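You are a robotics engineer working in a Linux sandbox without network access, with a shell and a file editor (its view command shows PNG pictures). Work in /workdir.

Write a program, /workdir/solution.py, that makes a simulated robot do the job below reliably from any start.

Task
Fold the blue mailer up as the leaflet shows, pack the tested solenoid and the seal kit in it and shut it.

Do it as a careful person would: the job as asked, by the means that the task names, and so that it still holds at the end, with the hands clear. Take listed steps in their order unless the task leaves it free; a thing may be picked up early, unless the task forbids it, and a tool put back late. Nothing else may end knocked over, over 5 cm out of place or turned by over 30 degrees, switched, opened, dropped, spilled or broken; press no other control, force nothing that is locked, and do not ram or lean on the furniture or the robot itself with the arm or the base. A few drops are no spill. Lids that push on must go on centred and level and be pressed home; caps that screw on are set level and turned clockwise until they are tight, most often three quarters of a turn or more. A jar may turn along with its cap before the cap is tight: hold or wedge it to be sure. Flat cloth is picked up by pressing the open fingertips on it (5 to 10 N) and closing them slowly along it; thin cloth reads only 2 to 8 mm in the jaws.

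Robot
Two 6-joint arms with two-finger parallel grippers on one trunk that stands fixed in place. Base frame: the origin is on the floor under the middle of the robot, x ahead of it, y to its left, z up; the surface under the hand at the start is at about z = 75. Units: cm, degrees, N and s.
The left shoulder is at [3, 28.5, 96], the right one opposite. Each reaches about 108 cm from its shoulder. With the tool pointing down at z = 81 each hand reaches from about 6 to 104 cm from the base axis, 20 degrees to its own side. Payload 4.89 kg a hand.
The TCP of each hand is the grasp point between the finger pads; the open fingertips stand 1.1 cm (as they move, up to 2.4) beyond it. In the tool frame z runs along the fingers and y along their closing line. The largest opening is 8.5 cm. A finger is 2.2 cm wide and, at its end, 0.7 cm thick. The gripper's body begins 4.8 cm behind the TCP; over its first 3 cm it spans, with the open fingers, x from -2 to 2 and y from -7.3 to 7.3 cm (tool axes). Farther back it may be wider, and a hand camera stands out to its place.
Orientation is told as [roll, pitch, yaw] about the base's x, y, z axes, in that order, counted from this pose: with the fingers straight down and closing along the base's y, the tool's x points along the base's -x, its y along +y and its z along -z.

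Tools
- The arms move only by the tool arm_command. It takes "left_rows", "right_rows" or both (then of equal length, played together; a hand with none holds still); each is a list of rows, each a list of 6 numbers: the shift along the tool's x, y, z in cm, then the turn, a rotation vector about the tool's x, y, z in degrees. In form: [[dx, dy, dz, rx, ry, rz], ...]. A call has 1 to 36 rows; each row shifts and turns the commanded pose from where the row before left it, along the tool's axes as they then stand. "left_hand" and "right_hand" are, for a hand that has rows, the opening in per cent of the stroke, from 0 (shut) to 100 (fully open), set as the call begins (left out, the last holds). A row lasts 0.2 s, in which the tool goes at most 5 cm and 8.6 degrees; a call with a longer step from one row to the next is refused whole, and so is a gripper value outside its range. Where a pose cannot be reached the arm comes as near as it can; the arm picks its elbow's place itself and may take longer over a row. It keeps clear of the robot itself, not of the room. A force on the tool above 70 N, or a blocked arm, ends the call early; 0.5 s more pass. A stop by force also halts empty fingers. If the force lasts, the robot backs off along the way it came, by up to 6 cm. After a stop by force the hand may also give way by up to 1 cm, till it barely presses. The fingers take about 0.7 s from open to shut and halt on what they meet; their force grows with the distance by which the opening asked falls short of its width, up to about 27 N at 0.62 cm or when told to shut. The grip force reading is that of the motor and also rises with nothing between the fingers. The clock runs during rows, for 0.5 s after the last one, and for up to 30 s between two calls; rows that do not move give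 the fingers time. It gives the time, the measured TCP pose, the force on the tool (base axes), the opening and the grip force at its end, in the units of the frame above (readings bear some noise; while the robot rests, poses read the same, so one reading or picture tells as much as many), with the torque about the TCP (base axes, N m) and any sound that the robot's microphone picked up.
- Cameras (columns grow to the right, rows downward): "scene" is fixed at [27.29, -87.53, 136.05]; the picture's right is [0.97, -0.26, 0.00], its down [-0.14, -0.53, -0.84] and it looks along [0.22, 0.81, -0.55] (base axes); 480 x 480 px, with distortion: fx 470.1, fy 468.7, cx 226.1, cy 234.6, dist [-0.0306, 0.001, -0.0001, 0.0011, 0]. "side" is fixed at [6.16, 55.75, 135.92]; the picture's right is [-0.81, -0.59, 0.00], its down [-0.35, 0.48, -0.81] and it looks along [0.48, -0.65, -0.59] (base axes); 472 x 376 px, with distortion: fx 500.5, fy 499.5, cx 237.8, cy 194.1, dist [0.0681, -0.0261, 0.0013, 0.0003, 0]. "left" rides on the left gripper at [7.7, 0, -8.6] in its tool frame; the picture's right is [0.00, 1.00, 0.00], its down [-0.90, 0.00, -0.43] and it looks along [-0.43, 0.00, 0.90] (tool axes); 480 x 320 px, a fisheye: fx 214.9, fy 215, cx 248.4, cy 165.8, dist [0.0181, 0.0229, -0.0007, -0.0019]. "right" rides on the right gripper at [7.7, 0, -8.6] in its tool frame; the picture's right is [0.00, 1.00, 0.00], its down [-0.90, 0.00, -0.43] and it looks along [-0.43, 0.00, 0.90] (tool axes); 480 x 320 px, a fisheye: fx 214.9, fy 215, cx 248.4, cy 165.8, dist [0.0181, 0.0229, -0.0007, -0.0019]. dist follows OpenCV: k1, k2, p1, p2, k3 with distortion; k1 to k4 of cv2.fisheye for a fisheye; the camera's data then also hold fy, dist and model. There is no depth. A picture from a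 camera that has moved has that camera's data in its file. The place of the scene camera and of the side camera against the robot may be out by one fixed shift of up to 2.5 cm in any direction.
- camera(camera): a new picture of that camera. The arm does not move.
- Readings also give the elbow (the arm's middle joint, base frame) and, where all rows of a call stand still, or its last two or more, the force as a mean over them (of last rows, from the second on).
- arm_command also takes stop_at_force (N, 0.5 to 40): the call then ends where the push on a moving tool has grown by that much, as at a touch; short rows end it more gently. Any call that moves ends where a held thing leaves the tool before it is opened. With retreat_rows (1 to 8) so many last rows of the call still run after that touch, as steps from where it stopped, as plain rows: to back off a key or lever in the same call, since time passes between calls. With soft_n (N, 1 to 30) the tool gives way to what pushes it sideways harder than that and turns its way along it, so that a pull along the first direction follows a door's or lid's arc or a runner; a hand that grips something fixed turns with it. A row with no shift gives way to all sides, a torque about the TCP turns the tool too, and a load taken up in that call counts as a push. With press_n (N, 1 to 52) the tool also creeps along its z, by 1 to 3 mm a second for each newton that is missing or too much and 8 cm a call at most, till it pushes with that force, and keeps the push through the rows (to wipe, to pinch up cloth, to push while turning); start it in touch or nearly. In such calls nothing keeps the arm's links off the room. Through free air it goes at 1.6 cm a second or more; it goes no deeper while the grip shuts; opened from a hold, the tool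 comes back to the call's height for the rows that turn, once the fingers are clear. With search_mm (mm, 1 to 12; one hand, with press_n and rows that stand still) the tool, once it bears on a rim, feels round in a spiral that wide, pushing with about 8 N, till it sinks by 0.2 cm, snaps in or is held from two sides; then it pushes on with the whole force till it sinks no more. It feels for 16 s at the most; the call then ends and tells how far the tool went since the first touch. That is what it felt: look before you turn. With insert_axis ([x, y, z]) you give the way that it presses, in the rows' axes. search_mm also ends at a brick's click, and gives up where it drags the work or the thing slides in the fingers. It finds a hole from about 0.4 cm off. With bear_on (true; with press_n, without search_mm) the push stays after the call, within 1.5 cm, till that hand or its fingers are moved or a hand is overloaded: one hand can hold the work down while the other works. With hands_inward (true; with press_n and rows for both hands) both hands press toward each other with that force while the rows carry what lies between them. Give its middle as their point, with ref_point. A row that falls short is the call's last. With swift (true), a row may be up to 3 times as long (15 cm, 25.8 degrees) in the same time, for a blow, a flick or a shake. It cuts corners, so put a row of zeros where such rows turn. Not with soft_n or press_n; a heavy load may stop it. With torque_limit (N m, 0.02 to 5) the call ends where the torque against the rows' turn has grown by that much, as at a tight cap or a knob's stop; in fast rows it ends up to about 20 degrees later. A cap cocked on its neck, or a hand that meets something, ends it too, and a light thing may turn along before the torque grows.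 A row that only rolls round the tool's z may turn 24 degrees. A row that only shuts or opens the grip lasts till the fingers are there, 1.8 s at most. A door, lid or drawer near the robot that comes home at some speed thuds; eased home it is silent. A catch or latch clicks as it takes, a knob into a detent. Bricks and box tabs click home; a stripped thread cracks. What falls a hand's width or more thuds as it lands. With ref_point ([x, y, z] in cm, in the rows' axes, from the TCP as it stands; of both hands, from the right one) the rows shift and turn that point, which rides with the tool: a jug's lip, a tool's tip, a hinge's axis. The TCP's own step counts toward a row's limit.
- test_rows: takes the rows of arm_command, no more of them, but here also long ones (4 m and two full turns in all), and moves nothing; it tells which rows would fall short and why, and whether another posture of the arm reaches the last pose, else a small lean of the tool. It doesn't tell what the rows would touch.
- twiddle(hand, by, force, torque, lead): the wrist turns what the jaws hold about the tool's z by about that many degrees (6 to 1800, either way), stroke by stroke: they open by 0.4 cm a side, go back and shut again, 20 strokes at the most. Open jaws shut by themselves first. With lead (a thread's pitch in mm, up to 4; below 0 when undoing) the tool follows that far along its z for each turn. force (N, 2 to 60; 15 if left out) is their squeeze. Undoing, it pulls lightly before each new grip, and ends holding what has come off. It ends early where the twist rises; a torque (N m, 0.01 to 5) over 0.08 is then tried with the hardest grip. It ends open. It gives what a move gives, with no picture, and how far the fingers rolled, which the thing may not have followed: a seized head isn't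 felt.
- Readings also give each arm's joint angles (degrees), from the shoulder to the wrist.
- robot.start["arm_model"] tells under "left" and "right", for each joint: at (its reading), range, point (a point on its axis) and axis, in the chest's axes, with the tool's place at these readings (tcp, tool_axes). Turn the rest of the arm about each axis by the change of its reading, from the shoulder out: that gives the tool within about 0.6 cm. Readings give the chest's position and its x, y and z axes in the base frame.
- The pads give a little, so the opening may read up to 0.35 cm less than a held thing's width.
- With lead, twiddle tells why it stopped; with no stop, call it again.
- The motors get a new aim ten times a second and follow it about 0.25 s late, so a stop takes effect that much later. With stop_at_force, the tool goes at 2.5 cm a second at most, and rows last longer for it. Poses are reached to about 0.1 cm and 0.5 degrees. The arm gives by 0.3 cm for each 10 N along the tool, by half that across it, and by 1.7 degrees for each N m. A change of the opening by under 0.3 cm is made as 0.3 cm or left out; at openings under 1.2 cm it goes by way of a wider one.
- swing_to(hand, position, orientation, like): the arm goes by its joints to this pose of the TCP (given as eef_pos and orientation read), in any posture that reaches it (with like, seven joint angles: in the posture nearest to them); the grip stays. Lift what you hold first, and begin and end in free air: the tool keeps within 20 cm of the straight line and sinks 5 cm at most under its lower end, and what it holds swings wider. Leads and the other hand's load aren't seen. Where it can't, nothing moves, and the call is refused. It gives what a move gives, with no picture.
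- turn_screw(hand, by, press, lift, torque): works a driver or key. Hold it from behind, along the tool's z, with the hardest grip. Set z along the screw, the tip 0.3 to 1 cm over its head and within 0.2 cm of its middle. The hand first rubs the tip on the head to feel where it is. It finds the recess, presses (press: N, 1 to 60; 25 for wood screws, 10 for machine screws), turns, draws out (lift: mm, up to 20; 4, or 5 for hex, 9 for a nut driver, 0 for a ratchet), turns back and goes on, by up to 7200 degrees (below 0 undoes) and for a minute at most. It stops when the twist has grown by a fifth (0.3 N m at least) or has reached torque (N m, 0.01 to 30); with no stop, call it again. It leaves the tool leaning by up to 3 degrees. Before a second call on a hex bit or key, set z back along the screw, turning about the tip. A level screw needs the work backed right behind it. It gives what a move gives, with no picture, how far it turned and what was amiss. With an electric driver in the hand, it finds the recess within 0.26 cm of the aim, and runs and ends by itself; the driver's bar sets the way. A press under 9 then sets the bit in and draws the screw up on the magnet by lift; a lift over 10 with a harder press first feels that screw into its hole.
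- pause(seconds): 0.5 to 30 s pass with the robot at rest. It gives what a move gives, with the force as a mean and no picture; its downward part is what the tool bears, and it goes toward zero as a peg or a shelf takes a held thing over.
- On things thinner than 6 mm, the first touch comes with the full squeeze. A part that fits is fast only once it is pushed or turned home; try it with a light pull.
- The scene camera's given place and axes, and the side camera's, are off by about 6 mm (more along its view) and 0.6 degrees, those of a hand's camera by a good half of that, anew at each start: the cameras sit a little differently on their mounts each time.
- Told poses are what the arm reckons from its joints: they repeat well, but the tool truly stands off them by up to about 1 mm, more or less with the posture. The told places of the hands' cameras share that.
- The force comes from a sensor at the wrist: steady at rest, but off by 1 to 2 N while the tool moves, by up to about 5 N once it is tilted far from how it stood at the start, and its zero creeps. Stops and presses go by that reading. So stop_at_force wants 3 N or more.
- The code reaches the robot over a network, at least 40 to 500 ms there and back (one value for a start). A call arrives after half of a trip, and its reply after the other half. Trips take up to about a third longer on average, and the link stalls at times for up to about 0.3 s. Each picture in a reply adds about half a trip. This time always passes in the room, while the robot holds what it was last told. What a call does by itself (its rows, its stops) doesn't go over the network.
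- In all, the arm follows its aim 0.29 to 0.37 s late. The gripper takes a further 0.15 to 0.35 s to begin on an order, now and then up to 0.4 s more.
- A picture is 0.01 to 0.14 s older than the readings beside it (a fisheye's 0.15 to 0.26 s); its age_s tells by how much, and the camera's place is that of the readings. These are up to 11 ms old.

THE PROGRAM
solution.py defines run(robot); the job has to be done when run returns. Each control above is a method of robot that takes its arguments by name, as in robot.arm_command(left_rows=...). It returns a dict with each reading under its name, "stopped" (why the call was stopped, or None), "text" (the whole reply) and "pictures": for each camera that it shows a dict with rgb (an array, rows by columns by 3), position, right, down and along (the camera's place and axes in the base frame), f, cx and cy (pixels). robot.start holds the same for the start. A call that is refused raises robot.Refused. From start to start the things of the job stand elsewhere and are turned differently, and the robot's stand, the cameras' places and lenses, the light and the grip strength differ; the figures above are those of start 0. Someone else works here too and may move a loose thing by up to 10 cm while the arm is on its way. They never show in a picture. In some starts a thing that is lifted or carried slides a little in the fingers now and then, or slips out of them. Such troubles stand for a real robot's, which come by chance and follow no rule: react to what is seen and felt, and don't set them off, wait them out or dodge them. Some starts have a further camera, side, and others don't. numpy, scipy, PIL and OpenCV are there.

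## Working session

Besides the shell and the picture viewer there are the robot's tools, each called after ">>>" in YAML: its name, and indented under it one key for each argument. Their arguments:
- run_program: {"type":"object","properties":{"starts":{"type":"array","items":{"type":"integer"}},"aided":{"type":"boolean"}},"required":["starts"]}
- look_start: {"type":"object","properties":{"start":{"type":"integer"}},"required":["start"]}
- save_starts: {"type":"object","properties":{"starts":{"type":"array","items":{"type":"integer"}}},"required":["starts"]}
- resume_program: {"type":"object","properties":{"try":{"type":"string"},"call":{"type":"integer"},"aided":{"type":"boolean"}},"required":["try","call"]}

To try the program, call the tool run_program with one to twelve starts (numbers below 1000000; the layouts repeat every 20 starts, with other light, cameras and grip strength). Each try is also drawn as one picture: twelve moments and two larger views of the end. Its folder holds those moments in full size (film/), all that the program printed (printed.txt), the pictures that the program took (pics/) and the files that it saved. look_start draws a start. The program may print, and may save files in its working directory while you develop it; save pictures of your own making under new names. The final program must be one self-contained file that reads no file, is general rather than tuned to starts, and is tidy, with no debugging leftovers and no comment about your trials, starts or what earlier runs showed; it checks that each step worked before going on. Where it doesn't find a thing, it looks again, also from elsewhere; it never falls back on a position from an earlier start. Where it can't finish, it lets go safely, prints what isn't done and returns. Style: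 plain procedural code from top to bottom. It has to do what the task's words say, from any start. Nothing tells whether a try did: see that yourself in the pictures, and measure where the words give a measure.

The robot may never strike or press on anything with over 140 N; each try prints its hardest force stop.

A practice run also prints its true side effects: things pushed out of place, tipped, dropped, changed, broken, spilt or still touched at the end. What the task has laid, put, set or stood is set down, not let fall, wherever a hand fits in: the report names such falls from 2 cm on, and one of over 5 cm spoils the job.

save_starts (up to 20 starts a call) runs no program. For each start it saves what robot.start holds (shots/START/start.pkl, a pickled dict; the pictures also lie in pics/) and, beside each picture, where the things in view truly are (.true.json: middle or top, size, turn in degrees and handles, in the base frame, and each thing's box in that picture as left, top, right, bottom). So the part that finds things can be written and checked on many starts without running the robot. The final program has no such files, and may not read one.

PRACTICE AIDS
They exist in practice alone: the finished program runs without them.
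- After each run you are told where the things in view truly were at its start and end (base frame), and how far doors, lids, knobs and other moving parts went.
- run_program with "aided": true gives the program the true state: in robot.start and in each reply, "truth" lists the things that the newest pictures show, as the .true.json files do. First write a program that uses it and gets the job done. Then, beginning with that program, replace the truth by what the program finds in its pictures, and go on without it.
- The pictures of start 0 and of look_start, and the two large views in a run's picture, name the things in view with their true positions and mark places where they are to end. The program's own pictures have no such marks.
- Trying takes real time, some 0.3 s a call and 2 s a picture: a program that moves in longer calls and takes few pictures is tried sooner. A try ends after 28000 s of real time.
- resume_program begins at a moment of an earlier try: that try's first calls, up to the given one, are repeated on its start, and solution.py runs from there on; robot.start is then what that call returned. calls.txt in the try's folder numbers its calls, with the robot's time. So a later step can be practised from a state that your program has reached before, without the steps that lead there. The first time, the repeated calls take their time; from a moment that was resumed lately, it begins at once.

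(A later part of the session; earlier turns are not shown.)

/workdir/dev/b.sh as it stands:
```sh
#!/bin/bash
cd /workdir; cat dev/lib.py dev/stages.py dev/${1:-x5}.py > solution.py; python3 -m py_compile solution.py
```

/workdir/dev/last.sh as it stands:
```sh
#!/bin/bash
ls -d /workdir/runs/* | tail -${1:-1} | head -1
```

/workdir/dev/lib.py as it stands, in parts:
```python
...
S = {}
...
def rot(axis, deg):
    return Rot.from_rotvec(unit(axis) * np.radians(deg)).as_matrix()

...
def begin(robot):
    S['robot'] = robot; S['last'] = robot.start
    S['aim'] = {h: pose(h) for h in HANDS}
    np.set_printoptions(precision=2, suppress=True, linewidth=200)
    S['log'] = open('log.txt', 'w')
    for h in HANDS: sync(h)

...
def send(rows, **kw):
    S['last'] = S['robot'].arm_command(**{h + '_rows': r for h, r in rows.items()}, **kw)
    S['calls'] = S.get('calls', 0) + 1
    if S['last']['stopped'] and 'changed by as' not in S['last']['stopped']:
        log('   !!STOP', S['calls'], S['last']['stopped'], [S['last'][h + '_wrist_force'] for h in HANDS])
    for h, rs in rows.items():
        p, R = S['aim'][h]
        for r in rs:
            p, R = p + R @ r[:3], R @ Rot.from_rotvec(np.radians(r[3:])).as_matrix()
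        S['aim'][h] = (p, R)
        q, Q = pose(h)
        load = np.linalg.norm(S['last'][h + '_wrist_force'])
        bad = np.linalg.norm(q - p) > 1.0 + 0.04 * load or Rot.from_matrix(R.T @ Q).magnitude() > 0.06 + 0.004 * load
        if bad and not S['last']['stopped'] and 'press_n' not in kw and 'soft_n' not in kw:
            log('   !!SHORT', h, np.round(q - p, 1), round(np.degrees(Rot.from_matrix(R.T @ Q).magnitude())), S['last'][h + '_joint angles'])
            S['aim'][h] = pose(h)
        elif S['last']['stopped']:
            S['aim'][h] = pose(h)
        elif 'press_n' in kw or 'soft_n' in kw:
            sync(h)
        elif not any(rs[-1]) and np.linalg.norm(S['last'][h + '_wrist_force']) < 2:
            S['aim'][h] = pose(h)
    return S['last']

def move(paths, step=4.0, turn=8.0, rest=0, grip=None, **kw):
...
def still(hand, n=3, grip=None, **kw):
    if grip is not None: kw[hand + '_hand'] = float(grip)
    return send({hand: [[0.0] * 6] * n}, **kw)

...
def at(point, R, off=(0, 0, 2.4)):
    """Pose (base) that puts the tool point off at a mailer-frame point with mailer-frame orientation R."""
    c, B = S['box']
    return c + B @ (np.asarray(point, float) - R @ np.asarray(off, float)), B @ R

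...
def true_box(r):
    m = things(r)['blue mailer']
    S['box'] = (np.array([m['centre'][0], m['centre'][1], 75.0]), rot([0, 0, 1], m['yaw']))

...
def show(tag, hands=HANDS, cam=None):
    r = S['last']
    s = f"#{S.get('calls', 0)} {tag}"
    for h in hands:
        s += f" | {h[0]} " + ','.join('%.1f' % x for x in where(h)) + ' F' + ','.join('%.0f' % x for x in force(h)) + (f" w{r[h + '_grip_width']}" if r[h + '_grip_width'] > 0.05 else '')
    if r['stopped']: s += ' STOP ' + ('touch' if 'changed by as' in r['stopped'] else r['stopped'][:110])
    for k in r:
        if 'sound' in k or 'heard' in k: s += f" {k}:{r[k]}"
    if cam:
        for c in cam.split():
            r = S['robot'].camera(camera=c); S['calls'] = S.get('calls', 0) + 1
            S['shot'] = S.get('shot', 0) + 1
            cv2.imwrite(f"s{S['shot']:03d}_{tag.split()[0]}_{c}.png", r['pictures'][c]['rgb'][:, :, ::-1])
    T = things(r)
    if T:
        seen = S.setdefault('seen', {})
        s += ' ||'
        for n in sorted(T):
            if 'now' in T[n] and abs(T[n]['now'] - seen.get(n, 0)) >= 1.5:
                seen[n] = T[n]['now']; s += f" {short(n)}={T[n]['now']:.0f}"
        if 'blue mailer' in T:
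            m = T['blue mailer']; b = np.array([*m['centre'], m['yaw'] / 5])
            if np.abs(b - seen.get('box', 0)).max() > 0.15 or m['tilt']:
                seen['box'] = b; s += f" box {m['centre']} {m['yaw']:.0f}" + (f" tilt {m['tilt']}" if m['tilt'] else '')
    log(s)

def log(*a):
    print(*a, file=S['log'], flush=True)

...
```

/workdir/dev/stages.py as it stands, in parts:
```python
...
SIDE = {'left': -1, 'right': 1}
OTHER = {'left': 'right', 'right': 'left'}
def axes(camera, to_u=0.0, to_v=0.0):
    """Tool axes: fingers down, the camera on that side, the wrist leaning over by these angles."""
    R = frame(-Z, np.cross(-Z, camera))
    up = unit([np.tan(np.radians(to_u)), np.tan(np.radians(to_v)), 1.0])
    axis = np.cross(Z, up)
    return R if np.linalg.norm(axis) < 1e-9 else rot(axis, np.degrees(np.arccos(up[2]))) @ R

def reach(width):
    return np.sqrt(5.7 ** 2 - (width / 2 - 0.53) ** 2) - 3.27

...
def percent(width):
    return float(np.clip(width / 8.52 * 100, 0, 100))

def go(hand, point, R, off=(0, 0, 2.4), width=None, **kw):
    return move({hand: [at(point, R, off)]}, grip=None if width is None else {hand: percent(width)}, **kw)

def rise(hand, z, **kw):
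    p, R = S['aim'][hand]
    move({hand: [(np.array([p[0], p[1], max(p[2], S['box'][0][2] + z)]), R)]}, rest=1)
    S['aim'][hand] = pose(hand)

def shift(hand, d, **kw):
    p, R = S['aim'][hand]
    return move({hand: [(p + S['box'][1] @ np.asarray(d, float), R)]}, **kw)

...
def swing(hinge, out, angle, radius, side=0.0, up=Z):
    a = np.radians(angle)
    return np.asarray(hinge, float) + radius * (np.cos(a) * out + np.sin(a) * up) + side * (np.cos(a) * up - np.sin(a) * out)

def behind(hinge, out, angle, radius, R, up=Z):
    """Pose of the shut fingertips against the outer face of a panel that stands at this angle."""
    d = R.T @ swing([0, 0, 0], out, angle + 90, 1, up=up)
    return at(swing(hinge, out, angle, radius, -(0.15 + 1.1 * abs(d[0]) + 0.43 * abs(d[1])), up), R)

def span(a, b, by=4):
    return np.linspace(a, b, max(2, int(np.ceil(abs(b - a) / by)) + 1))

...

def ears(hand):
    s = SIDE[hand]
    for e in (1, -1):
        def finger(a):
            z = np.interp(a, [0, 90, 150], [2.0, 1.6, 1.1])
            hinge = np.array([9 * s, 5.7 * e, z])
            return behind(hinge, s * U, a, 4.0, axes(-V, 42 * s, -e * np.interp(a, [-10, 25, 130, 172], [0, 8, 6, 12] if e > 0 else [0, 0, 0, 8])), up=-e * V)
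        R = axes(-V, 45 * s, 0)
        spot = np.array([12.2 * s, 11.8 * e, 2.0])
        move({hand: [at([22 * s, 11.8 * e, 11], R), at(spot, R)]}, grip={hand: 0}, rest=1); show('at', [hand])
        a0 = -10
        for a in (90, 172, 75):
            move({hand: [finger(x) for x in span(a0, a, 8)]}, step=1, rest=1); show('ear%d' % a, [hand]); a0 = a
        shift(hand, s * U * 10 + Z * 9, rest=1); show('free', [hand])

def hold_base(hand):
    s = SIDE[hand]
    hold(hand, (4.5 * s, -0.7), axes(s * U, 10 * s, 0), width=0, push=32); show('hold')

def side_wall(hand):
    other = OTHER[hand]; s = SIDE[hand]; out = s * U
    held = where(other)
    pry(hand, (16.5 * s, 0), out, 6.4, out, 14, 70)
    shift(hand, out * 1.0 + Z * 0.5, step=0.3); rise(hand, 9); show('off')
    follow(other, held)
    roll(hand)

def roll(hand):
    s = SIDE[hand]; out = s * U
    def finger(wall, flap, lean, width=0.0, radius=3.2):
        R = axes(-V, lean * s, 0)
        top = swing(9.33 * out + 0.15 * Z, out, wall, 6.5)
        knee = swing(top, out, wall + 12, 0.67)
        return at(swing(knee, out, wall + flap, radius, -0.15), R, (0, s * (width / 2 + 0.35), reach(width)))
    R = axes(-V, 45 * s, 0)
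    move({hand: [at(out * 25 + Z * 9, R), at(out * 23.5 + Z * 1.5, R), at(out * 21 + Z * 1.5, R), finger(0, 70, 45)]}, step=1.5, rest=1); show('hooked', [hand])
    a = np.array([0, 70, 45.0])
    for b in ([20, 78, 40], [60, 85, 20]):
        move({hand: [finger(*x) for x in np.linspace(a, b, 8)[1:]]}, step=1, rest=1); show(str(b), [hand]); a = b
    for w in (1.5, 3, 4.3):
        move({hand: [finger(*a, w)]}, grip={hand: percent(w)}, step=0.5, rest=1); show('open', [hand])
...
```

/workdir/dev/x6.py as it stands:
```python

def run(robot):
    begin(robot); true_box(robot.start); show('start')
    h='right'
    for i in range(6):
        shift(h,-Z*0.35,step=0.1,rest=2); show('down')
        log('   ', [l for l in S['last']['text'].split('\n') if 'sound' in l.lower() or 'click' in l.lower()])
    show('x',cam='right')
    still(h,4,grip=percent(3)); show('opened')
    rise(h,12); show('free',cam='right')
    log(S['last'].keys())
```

>>> resume_program:
  try: "028_start14"
  call: 143
  aided: true

```text
start 14: the program ran to its end; ended at 341 s after 10 calls; force stops 0; side effects: post box is still touched; post box right inner is still touched; picture: runs/029_start14/film.png
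truly, at the start (base frame, cm): blue mailer middle [53.2, -4.6, 75.1], turned -94.0 degrees; tested solenoid middle [44.4, 29.2, 76.2], turned -102.0 degrees; blue mailer inside top [53.6, -4.6, 75.3], turned -94.0 degrees; seal kit middle [63.7, -27.4, 75.9], turned 180.0 degrees; red spool middle [53.5, -45.1, 77.6], turned -90.0 degrees; gold spool middle [53.5, -49.7, 77.5], turned -90.0 degrees; blue mailer left inner wall middle [54.5, 15.1, 75.1], turned to 0.0 degrees (shut 90.0, open 0.0); black spool middle [53.5, -54.3, 77.4], turned -90.0 degrees; blue mailer left wall top middle [54.3, 11.5, 75.1], turned to 0.0 degrees (shut 90.0, open 0.0); blue mailer left outer wall middle [54.0, 8.0, 75.1], turned to -0.0 degrees (shut 90.0, open 0.0); blue spring middle [46.0, -45.1, 76.7], turned -90.0 degrees; blue mailer left front ear middle [45.2, 7.4, 75.1], turned to -0.0 degrees (shut 90.0, open 0.0); blue mailer right inner wall middle [52.0, -24.3, 75.1], turned to 0.0 degrees (shut 90.0, open 0.0); blue mailer left back ear middle [62.7, 6.3, 75.1], turned to 0.0 degrees (shut 90.0, open 0.0); silver spool middle [53.5, -58.9, 77.3], turned -90.0 degrees; green spring middle [46.0, -49.7, 76.6], turned -90.0 degrees
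truly, at the end (base frame, cm): blue mailer middle [50.8, 0.1, 75.1], turned -89.0 degrees; tested solenoid middle [44.4, 29.2, 76.2], turned -102.0 degrees; blue mailer inside top [51.2, 0.1, 75.3], turned -89.0 degrees; seal kit middle [63.7, -27.4, 75.9], turned 180.0 degrees; blue mailer right inner wall middle [50.9, -9.4, 82.0], turned to 75.5 degrees (shut 90.0, open 0.0); blue mailer right wall top middle [50.9, -12.6, 81.1], turned to 34.7 degrees (shut 90.0, open 0.0); blue mailer right front ear middle [47.2, -9.0, 78.6], turned to 87.5 degrees (shut 90.0, open 0.0); blue mailer front wall middle [44.6, 0.0, 78.3], turned to 81.6 degrees (shut 90.0, open 0.0); blue mailer right outer wall middle [50.9, -10.9, 77.9], turned to 58.7 degrees (shut 90.0, open 0.0); blue mailer right back ear middle [54.4, -9.2, 78.6], turned to 82.9 degrees (shut 90.0, open 0.0); blue mailer right lid wing middle [58.0, -10.4, 87.1], turned to 0.2 degrees (shut 90.0, open 0.0); blue mailer left outer wall middle [50.6, 12.7, 75.2], turned to 0.3 degrees (shut 90.0, open 0.0); blue mailer back wall middle [56.8, 0.2, 78.4], turned to 82.7 degrees (shut 90.0, open 0.0); blue mailer left front ear middle [43.1, 11.1, 78.0], turned to -34.5 degrees (shut 90.0, open 0.0); blue mailer left back ear middle [58.2, 11.2, 78.0], turned to -37.5 degrees (shut 90.0, open 0.0); blue mailer left wall top middle [50.6, 16.3, 75.2], turned to -0.1 degrees (shut 90.0, open 0.0)
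truly, parts that move: blue mailer left inner wall turns from 90 (shut) to 0 (open) degrees: 0 at the start, 0 to 0 on the way, -0 at the end; blue mailer left wall top turns from 90 (shut) to 0 (open) degrees: 0 at the start, -0.1 to 0 on the way, -0.1 at the end; blue mailer left outer wall turns from 90 (shut) to 0 (open) degrees: -0 at the start, -0 to 0.4 on the way, 0.3 at the end; blue mailer left front ear turns from 90 (shut) to 0 (open) degrees: -0 at the start, -36.4 to -0 on the way, -34.5 at the end; blue mailer right inner wall turns from 90 (shut) to 0 (open) degrees: 0 at the start, 0 to 131.7 on the way, 75.5 at the end; blue mailer left back ear turns from 90 (shut) to 0 (open) degrees: 0 at the start, -37.7 to 0 on the way, -37.5 at the end; blue mailer front wall turns from 90 (shut) to 0 (open) degrees: 92.8 at the start, 79.9 to 92.8 on the way, 81.6 at the end; blue mailer back wall turns from 90 (shut) to 0 (open) degrees: 85.8 at the start, 82.4 to 89.7 on the way, 82.7 at the end
```

```bash
cd /workdir; cat $(dev/last.sh)/log.txt
```

```text
#0 start | l -4.5,-0.7,0.4 F-0,-2,31 | r 8.9,-0.7,2.9 F-4,0,0 w0.96 || BW=83 FW=81 LBE=-38 LFE=-34 RBE=90 RFE=90 RIW=122 ROW=90 RWT=57 box [50.7, 0.1, 75.1] -89
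#1 down | l -4.5,-0.7,0.4 F-0,-1,31 | r 8.9,-0.7,2.9 F-2,-1,8 w0.96 ||
    []
#2 down | l -4.5,-0.7,0.4 F-0,-0,31 | r 8.9,-0.7,2.9 F-1,-4,14 w0.96 ||
    []
#3 down | l -4.5,-0.7,0.4 F0,0,30 | r 8.9,-0.7,2.9 F-0,-6,24 w0.96 || RIW=120 RWT=59
    []
#4 down | l -4.5,-0.7,0.4 F0,1,32 | r 8.9,-0.7,2.9 F1,-9,34 w0.96 ||
    []
#5 down | l -4.5,-0.7,0.4 F0,2,32 | r 8.9,-0.7,2.9 F2,-9,40 w0.96 || RIW=119 RWT=61
    []
#6 down | l -4.5,-0.7,0.4 F0,2,31 | r 8.9,-0.7,2.8 F3,-11,49 w0.96 || RIW=117 RWT=62
    []
#6 x | l -4.5,-0.7,0.4 F0,2,31 | r 8.9,-0.7,2.8 F3,-11,49 w0.96 ||
   !!SHORT right [-0.1  0.1  2.1] 1 [22.9, 25.3, 0.0, 114.7, 140.4, 90.1, 22.5]
#8 opened | l -4.5,-0.7,0.4 F-0,0,33 | r 8.9,-0.8,2.9 F-1,-0,1 w2.99 || RIW=112 RWT=52
   !!SHORT right [ 0.2 -0.1 -2. ] 2 [22.8, 20.5, 0.0, 112.3, 132.8, 90.2, 23.9]
#9 free | l -4.5,-0.7,0.4 F-0,0,33 | r 9.0,-0.6,7.6 F1,0,-0 w2.99 || RBE=83 RFE=88 RIW=76 ROW=59 RWT=35
dict_keys(['stopped', 'text', 't', 'left_eef_pos', 'left_orientation', 'left_wrist_force', 'left_still pressing with', 'left_moment', 'left_grip_width', 'left_finger_force', 'left_joint angles', 'left_elbow', 'right_eef_pos', 'right_orientation', 'right_wrist_force', 'right_moment', 'right_grip_width', 'right_finger_force', 'right_joint angles', 'right_elbow', "right joints allow a turn about the tool's z of", 'chest position', 'chest axes', 'truth', 'pictures'])
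```

```bash
cd /workdir; python3 - <<'E'
s=open('dev/stages.py').read()
a=s.index("def ears(hand)")
s=s[:a]+'''def ears(hand):
    s = SIDE[hand]
    for e in (1, -1):
        def finger(a):
            hinge = np.array([9 * s, 5.68 * e, np.interp(a, [0, 90, 150], [2.0, 1.6, 1.1])])
            inward = np.interp(a, [-10, 25, 90, 140, 172], [0, 8, 8, 14, 19] if e > 0 else [0, 0, 0, 2, 10])
            R = axes(-V, s * np.interp(a, [100, 140, 172], [42, 30, 20]), -e * inward)
            return behind(hinge, s * U, a, 4.0, R, up=-e * V)
        R = axes(-V, 42 * s, 0)
        move({hand: [at([22 * s, 11.8 * e, 11], R), at([12.2 * s, 11.8 * e, 2.0], R)]}, grip={hand: 0}, rest=1)
        a0 = -10
        for a in (130, 172, 75):
            move({hand: [finger(x) for x in span(a0, a, 8)]}, step=1, rest=1); show('ear%d' % a, [hand]); a0 = a
        shift(hand, s * U * 10 + Z * 9, rest=1); show('free', [hand])

def grip_front(hand):
    s = SIDE[hand]; R = axes(s * U, 20 * s, 0)
    spot = np.array([3.8 * s, -5.65, 3.6])
    go(hand, spot + [3.5 * s, 0, 10], R, width=4.5)
    go(hand, spot, R, rest=1)
    still(hand, 4, grip=0); show('grip', [hand])

def release(hand):
    s = SIDE[hand]
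    still(hand, 3, grip=percent(3))
    shift(hand, [3.5 * s, 0, 10]); shift(hand, [14 * s, 0, 2], rest=1)

def turned(aim, point, axis, angle):
    c, B = S['box']; pivot = c + B @ point; Q = rot(B @ axis, angle)
    return pivot + Q @ (aim[0] - pivot), Q @ aim[1]

def side_wall(hand):
    other = OTHER[hand]; s = SIDE[hand]; out = s * U
    hinge = 9.33 * out + 0.15 * Z
    level = S['aim'][other]
    R = axes(-V, 55 * s, 0); side = (0, s * 1.05, -0.2)
    move({hand: [at(out * 30 + Z * 12, R), at(out * 27 + Z * 3.4, R, side)]}, grip={hand: 0})
    move({other: [turned(level, -9.33 * out, -s * V, a) for a in (4, 8.5)]}, step=0.6, rest=1); show('tilted')
    go(hand, out * 22.1 + Z * 3.4, R, side, step=1, rest=1); show('under', [hand])
    move({other: [turned(level, -9.33 * out, -s * V, 4), level]}, step=0.6, rest=1); show('level')
    move({hand: [at(swing(hinge, out, a, 13.3), R, side) for a in span(16, 52)]}, step=1, rest=1); show('lifted', [hand])
    def finger(wall, top, flap, lean, width=0.0, radius=3.2):
        knee = swing(swing(hinge, out, wall, 6.5), out, wall + top, 0.67)
        return at(swing(knee, out, wall + top + flap, radius, -0.15), axes(-V, lean * s, 0), (0, s * (width / 2 + 0.35), reach(width)))
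    a = np.array([55, 8, 8, 50.0])
    for b in ([90, 10, 8, 35], [90, 50, 8, 20]):
        move({hand: [finger(*x) for x in np.linspace(a, b, 8)]}, step=1, rest=1); show(str(b)); a = b
    for w in (1.5, 3, 4.4):
        move({hand: [finger(*a, w)]}, grip={hand: percent(w)}, step=0.5, rest=1)
    show('open', [hand])
    b = [90, 85, 8, 0]
    move({hand: [finger(*x, w) for x in np.linspace(a, b, 6)[1:]]}, step=1, rest=1); show('over', [hand])
    R = axes(-V)
    for z in (5.5, 4.2, 3.0):
        go(hand, out * (9.55 - w / 2) + Z * z, R, (0, 0, reach(w)), step=0.5, rest=1); show('down', [hand])
    for w in (3.2, 2.2, 1.5):
        go(hand, out * (9.5 - w / 2) + Z * 2.2, R, (0, 0, reach(w)), width=w, step=0.5, rest=2); show('close', [hand])
    go(hand, out * 9.0 + Z * 2.2, R, width=0, rest=4); show('pinched', cam=hand)
    still(hand, 4, grip=percent(3)); show('opened')
    rise(hand, 12); show('free', cam=hand)
'''
open('dev/stages.py','w').write(s)
s=open('dev/lib.py').read()
s=s.replace("""    S['calls'] = S.get('calls', 0) + 1
    if S['last']['stopped'] and""","""    S['calls'] = S.get('calls', 0) + 1
    for l in S['last']['text'].split('\\n'):
        if 'sound' in l.lower() or 'click' in l.lower(): log('   SOUND', S['calls'], l[:150])
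    if S['last']['stopped'] and""")
s=s.replace("""    for k in r:
        if 'sound' in k or 'heard' in k: s += f" {k}:{r[k]}"
""","")
open('dev/lib.py','w').write(s)
open('dev/x6.py','w').write('''
def run(robot):
    begin(robot); true_box(robot.start); show('start')
    rise('left',14); shift('left',-U*16); rise('right',14)
    grip_front('right'); ears('left'); release('right')
    grip_front('left'); ears('right'); show('end')
    side_wall('right')
''')
E
dev/b.sh x6
```

```text
(no output)
```

>>> resume_program:
  try: "027_start14"
  call: 96
  aided: true

```text
start 14: the program ran to its end; ended at 337 s after 54 calls; force stops 0; side effects: post box front is still touched; picture: runs/030_start14/film.png
truly, at the start (base frame, cm): blue mailer middle [53.2, -4.6, 75.1], turned -94.0 degrees; tested solenoid middle [44.4, 29.2, 76.2], turned -102.0 degrees; blue mailer inside top [53.6, -4.6, 75.3], turned -94.0 degrees; seal kit middle [63.7, -27.4, 75.9], turned 180.0 degrees; red spool middle [53.5, -45.1, 77.6], turned -90.0 degrees; gold spool middle [53.5, -49.7, 77.5], turned -90.0 degrees; blue mailer left inner wall middle [54.5, 15.1, 75.1], turned to 0.0 degrees (shut 90.0, open 0.0); black spool middle [53.5, -54.3, 77.4], turned -90.0 degrees; blue mailer left wall top middle [54.3, 11.5, 75.1], turned to 0.0 degrees (shut 90.0, open 0.0); blue mailer left outer wall middle [54.0, 8.0, 75.1], turned to -0.0 degrees (shut 90.0, open 0.0); blue spring middle [46.0, -45.1, 76.7], turned -90.0 degrees; blue mailer left front ear middle [45.2, 7.4, 75.1], turned to -0.0 degrees (shut 90.0, open 0.0); blue mailer right inner wall middle [52.0, -24.3, 75.1], turned to 0.0 degrees (shut 90.0, open 0.0); blue mailer left back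 ear middle [62.7, 6.3, 75.1], turned to 0.0 degrees (shut 90.0, open 0.0); silver spool middle [53.5, -58.9, 77.3], turned -90.0 degrees; green spring middle [46.0, -49.7, 76.6], turned -90.0 degrees
truly, at the end (base frame, cm): blue mailer middle [50.2, 0.1, 75.2], turned -91.0 degrees; tested solenoid middle [44.4, 29.2, 76.2], turned -102.0 degrees; blue mailer inside top [50.6, 0.1, 75.3], turned -91.0 degrees; seal kit middle [63.7, -27.4, 75.9], turned 180.0 degrees; blue mailer right wall top middle [50.0, -8.9, 81.7], turned to 78.0 degrees (shut 90.0, open 0.0); blue mailer front wall middle [44.5, 0.2, 78.4], turned to 90.1 degrees (shut 90.0, open 0.0); blue mailer left front ear middle [47.2, 9.2, 78.3], turned to 89.5 degrees (shut 90.0, open 0.0); blue mailer right lid wing middle [56.5, -10.6, 87.1], turned to 0.9 degrees (shut 90.0, open 0.0); blue mailer right inner wall middle [50.0, -8.5, 78.6], turned to 101.2 degrees (shut 90.0, open 0.0); blue mailer right outer wall middle [50.0, -9.2, 78.4], turned to 89.7 degrees (shut 90.0, open 0.0); blue mailer right back ear middle [53.4, -8.9, 78.4], turned to 89.5 degrees (shut 90.0, open 0.0); blue mailer right front ear middle [46.9, -8.8, 78.3], turned to 89.5 degrees (shut 90.0, open 0.0); blue mailer left back ear middle [53.7, 9.1, 78.4], turned to 88.6 degrees (shut 90.0, open 0.0); blue mailer lid middle [56.7, 0.0, 87.1], turned to -0.3 degrees (shut 90.0, open 0.0); blue mailer left outer wall middle [50.4, 12.7, 75.2], turned to 0.4 degrees (shut 90.0, open 0.0); blue mailer back wall middle [56.1, 0.0, 78.4], turned to 85.9 degrees (shut 90.0, open 0.0)
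truly, parts that move: blue mailer left inner wall turns from 90 (shut) to 0 (open) degrees: 0 at the start, 0 to 0 on the way, -0 at the end; blue mailer left wall top turns from 90 (shut) to 0 (open) degrees: 0 at the start, 0 to 0.5 on the way, 0.5 at the end; blue mailer left outer wall turns from 90 (shut) to 0 (open) degrees: -0 at the start, -0 to 7.7 on the way, 0.4 at the end; blue mailer left front ear turns from 90 (shut) to 0 (open) degrees: -0 at the start, -67.8 to 171.2 on the way, 89.5 at the end; blue mailer right inner wall turns from 90 (shut) to 0 (open) degrees: 0 at the start, 0 to 109.7 on the way, 101.2 at the end; blue mailer left back ear turns from 90 (shut) to 0 (open) degrees: 0 at the start, -77.5 to 169.8 on the way, 88.6 at the end; blue mailer right back ear turns from 90 (shut) to 0 (open) degrees: 0 at the start, -77.5 to 170.1 on the way, 89.5 at the end; blue mailer right wall top turns from 90 (shut) to 0 (open) degrees: 0 at the start, -0.7 to 97 on the way, 78 at the end
```

```bash
cd /workdir; cat $(dev/last.sh)/log.txt
```

```text
#0 start | l -4.3,-10.4,9.9 F-1,-1,1 | r 1.0,2.3,9.8 F-0,-1,1 || BW=86 FW=93 LBE=-38 LFE=-36 RBE=-38 RFE=-40 TF=4 box [50.3, 0.1, 75.1] -91
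#6 grip | r 3.9,-5.7,3.5 F-1,-1,1 w0.29 || FW=90
#8 ear130 | l -7.3,1.9,1.3 F-1,-1,1 || BW=81 LBE=127 LLW=4
#9 ear172 | l -5.1,3.9,1.0 F-0,-1,1 || LBE=170
#10 ear75 | l -10.8,2.0,1.7 F-0,-1,1 || LBE=89
#11 free | l -20.8,2.1,10.8 F0,-1,1 ||
#13 ear130 | l -7.4,-1.8,1.3 F-1,-0,1 || LFE=128
#14 ear172 | l -5.2,-3.9,1.1 F-1,0,-1 || LFE=171
#15 ear75 | l -10.7,-1.9,1.7 F0,-0,1 || LFE=90
#16 free | l -20.7,-1.9,10.7 F0,-1,1 ||
#22 grip | l -3.8,-5.7,3.5 F-0,-1,1 w0.29 ||
#24 ear130 | r 7.3,2.0,1.4 F0,-2,2 || BW=90 RBE=127
#25 ear172 | r 5.3,3.9,1.1 F0,-2,2 || BW=85 RBE=170
#26 ear75 | r 10.9,2.1,1.6 F-2,-3,2 || RBE=90
#27 free | r 20.9,2.1,10.7 F-1,-3,2 ||
#29 ear130 | r 7.4,-1.9,1.3 F0,-2,1 || RFE=126
#30 ear172 | r 5.4,-3.9,1.1 F0,0,-1 || RFE=170
#31 ear75 | r 10.7,-2.1,1.6 F-1,-3,1 || RFE=89
#32 free | r 20.7,-2.0,10.6 F-1,-3,1 ||
#32 end | l -3.8,-5.7,3.5 F-0,-0,1 w0.29 | r 20.7,-2.0,10.6 F-1,-3,1 ||
#34 tilted | l -4.4,-5.7,4.4 F1,-1,1 w0.29 | r 25.4,-0.0,1.0 F-2,-5,2 || LOW=8 box [50.3, 0.2, 76.6] -91 tilt 8
#35 under | r 20.5,-0.0,1.0 F-2,-5,2 || box [50.3, 0.2, 76.6] -91 tilt 8
#36 level | l -3.8,-5.8,3.6 F-0,-1,4 w0.29 | r 20.5,0.0,1.0 F-1,-5,1 || LOW=1 RIW=5 ROW=10 RWT=5 box [50.2, 0.1, 75.2] -91
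#37 lifted | r 15.9,0.0,8.3 F-1,-4,1 || RIW=7 ROW=49 RWT=8
#38 [90, 10, 8, 35] | l -3.8,-5.8,3.6 F-0,-0,4 w0.29 | r 8.6,0.1,10.2 F2,-2,1 || ROW=90
#39 [90, 50, 8, 20] | l -3.9,-5.8,3.5 F-1,0,3 w0.29 | r 6.5,0.1,8.9 F2,-1,2 || RIW=12 RWT=43
#42 open | r 8.5,-0.0,7.9 F0,-0,2 w4.39 || RIW=10 RWT=46
#43 over | r 8.0,0.0,6.6 F1,-0,2 w4.39 || RWT=83
#44 down | r 7.3,0.0,5.4 F1,0,4 w4.45 || RIW=18 RWT=91
#45 down | r 7.3,0.0,4.1 F0,1,2 w4.39 || RIW=32 RWT=94
#46 down | r 7.3,0.0,2.9 F-1,0,2 w4.39 || RIW=40 RWT=96
   !!STOP 47 stopped in row 4 (right hand): the held thing left the tool; the commanded pose is now the measured one [[-0.8, 0.4, 2.7], [0.6, 1.1, 1.7]]
#47 close | r 7.8,0.1,2.2 F-1,1,2 w3.25 STOP stopped in row 4 (right hand): the held thing left the tool; the commanded pose is now the measured one || RIW=56 ROW=89
#48 close | r 8.3,-0.0,2.3 F-3,1,1 w2.37 || RIW=65
#49 close | r 8.7,-0.0,2.4 F-3,0,5 w1.61 || RIW=97 RWT=75
#50 pinched | l -3.8,-5.8,3.5 F2,-0,1 w0.29 | r 9.0,-0.0,2.4 F-2,-2,8 w0.91 || RIW=110 RWT=70
#52 opened | l -3.8,-5.8,3.5 F0,-0,0 w0.29 | r 9.0,-0.0,2.5 F0,0,0 w3.04 || RIW=102 RWT=78
#53 free | l -3.8,-5.8,3.5 F0,0,0 w0.29 | r 9.0,0.0,9.4 F0,1,0 w3.04 ||
```

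```bash
cd /workdir; ls; ls dev; cat dev/b.sh; cat dev/lib.py
```

```text
__pycache__
dev
pics
runs
shots
solution.py
start0
v
b.sh
last.sh
lib.py
show.py
stages.py
tools.py
x1.py
x2.py
x3.py
x4.py
x5.py
x6.py
#!/bin/bash
cd /workdir; cat dev/lib.py dev/stages.py dev/${1:-x5}.py > solution.py; python3 -m py_compile solution.py
import numpy as np
import cv2
from scipy.spatial.transform import Rotation as Rot

DOWN = np.diag([-1.0, 1.0, -1.0])
S = {}
HANDS = ('left', 'right')

def unit(v):
    v = np.asarray(v, float)
    return v / np.linalg.norm(v)

def rot(axis, deg):
    return Rot.from_rotvec(unit(axis) * np.radians(deg)).as_matrix()

def pose(hand):
    reply = S['last']
    R = Rot.from_euler('xyz', reply[hand + '_orientation'], degrees=True).as_matrix() @ DOWN
    return np.array(reply[hand + '_eef_pos'], float), R

def rows_between(a, b, n):
    (p0, R0), (p1, R1) = a, b
    w = Rot.from_matrix(R0.T @ R1).as_rotvec()
    out = []
    for i in range(n):
        R = R0 @ Rot.from_rotvec(w * i / n).as_matrix()
        out.append([float(x) for x in (*(R.T @ (p1 - p0) / n), *np.degrees(w / n))])
    return out

def steps_for(a, b, step, turn):
    ang = np.degrees(Rot.from_matrix(a[1].T @ b[1]).magnitude())
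    return max(1, int(np.ceil(max(np.linalg.norm(b[0] - a[0]) / step, ang / turn) - 1e-6)))

def plan(paths, step=4.0, turn=8.0, rest=0):
    paths = {h: [S['aim'][h]] + list(p) for h, p in paths.items() if p}
    n = max(len(p) for p in paths.values())
    paths = {h: p + [p[-1]] * (n - len(p)) for h, p in paths.items()}
    rows = {h: [] for h in paths}
    for i in range(n - 1):
        k = max(steps_for(p[i], p[i + 1], step, turn) for p in paths.values())
        for h, p in paths.items():
            rows[h] += rows_between(p[i], p[i + 1], k)
    for h in rows:
        rows[h] += [[0.0] * 6] * rest
    return rows

def begin(robot):
    S['robot'] = robot; S['last'] = robot.start
    S['aim'] = {h: pose(h) for h in HANDS}
    np.set_printoptions(precision=2, suppress=True, linewidth=200)
    S['log'] = open('log.txt', 'w')
    for h in HANDS: sync(h)

def sync(hand):
    p, R = pose(hand)
    f = R.T @ np.array(S['last'][hand + '_wrist_force'])
    if np.linalg.norm(f) < 2: f = f * 0
    S['aim'][hand] = (p - R @ (f * [0.015, 0.015, 0.03]), R)

def send(rows, **kw):
    S['last'] = S['robot'].arm_command(**{h + '_rows': r for h, r in rows.items()}, **kw)
    S['calls'] = S.get('calls', 0) + 1
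    for l in S['last']['text'].split('\n'):
        if 'sound' in l.lower() or 'click' in l.lower(): log('   SOUND', S['calls'], l[:150])
    if S['last']['stopped'] and 'changed by as' not in S['last']['stopped']:
        log('   !!STOP', S['calls'], S['last']['stopped'], [S['last'][h + '_wrist_force'] for h in HANDS])
    for h, rs in rows.items():
        p, R = S['aim'][h]
        for r in rs:
            p, R = p + R @ r[:3], R @ Rot.from_rotvec(np.radians(r[3:])).as_matrix()
        S['aim'][h] = (p, R)
        q, Q = pose(h)
        load = np.linalg.norm(S['last'][h + '_wrist_force'])
        bad = np.linalg.norm(q - p) > 1.0 + 0.04 * load or Rot.from_matrix(R.T @ Q).magnitude() > 0.06 + 0.004 * load
        if bad and not S['last']['stopped'] and 'press_n' not in kw and 'soft_n' not in kw:
            log('   !!SHORT', h, np.round(q - p, 1), round(np.degrees(Rot.from_matrix(R.T @ Q).magnitude())), S['last'][h + '_joint angles'])
            S['aim'][h] = pose(h)
        elif S['last']['stopped']:
            S['aim'][h] = pose(h)
        elif 'press_n' in kw or 'soft_n' in kw:
            sync(h)
        elif not any(rs[-1]) and np.linalg.norm(S['last'][h + '_wrist_force']) < 2:
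            S['aim'][h] = pose(h)
    return S['last']

def move(paths, step=4.0, turn=8.0, rest=0, grip=None, **kw):
    rows = plan(paths, step, turn, rest)
    for h, g in (grip or {}).items():
        kw[h + '_hand'] = float(g)
    n = len(next(iter(rows.values())))
    for i in range(0, n, 36):
        if send({h: r[i:i + 36] for h, r in rows.items()}, **kw)['stopped']:
            break
    return S['last']

def still(hand, n=3, grip=None, **kw):
    if grip is not None: kw[hand + '_hand'] = float(grip)
    return send({hand: [[0.0] * 6] * n}, **kw)

def frame(z, y):
    z = unit(z); y = np.asarray(y, float); y = unit(y - z * (y @ z))
    return np.column_stack([np.cross(y, z), y, z])

def at(point, R, off=(0, 0, 2.4)):
    """Pose (base) that puts the tool point off at a mailer-frame point with mailer-frame orientation R."""
    c, B = S['box']
    return c + B @ (np.asarray(point, float) - R @ np.asarray(off, float)), B @ R

def where(hand, off=(0, 0, 2.4)):
    c, B = S['box']; p, R = pose(hand)
    return B.T @ (p + R @ np.asarray(off, float) - c)

def force(hand):
    return S['box'][1].T @ np.array(S['last'][hand + '_wrist_force'])

# ---- practice helpers
def things(r):
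    t = r.get('truth') or []
    if isinstance(t, dict): t = t.get('things', t)
    return {x['name'].replace('blue mailer ', ''): x for x in t}

def true_box(r):
    m = things(r)['blue mailer']
    S['box'] = (np.array([m['centre'][0], m['centre'][1], 75.0]), rot([0, 0, 1], m['yaw']))

def short(n): return ''.join(w[0] for w in n.split()).upper() if n != 'lid' else 'LID'

def show(tag, hands=HANDS, cam=None):
    r = S['last']
    s = f"#{S.get('calls', 0)} {tag}"
    for h in hands:
        s += f" | {h[0]} " + ','.join('%.1f' % x for x in where(h)) + ' F' + ','.join('%.0f' % x for x in force(h)) + (f" w{r[h + '_grip_width']}" if r[h + '_grip_width'] > 0.05 else '')
    if r['stopped']: s += ' STOP ' + ('touch' if 'changed by as' in r['stopped'] else r['stopped'][:110])
    if cam:
        for c in cam.split():
            r = S['robot'].camera(camera=c); S['calls'] = S.get('calls', 0) + 1
            S['shot'] = S.get('shot', 0) + 1
            cv2.imwrite(f"s{S['shot']:03d}_{tag.split()[0]}_{c}.png", r['pictures'][c]['rgb'][:, :, ::-1])
    T = things(r)
    if T:
        seen = S.setdefault('seen', {})
        s += ' ||'
        for n in sorted(T):
            if 'now' in T[n] and abs(T[n]['now'] - seen.get(n, 0)) >= 1.5:
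                seen[n] = T[n]['now']; s += f" {short(n)}={T[n]['now']:.0f}"
        if 'blue mailer' in T:
            m = T['blue mailer']; b = np.array([*m['centre'], m['yaw'] / 5])
            if np.abs(b - seen.get('box', 0)).max() > 0.15 or m['tilt']:
                seen['box'] = b; s += f" box {m['centre']} {m['yaw']:.0f}" + (f" tilt {m['tilt']}" if m['tilt'] else '')
    log(s)

def log(*a):
    print(*a, file=S['log'], flush=True)

def touch_table(hand, point, R, off):
    move({hand: [at(np.add(point, [0, 0, 0.5]), R, off)]}, rest=1)
    move({hand: [at(np.add(point, [0, 0, -0.4]), R, off)]}, step=0.1, stop_at_force=4)
    return where(hand, off)[2]
```

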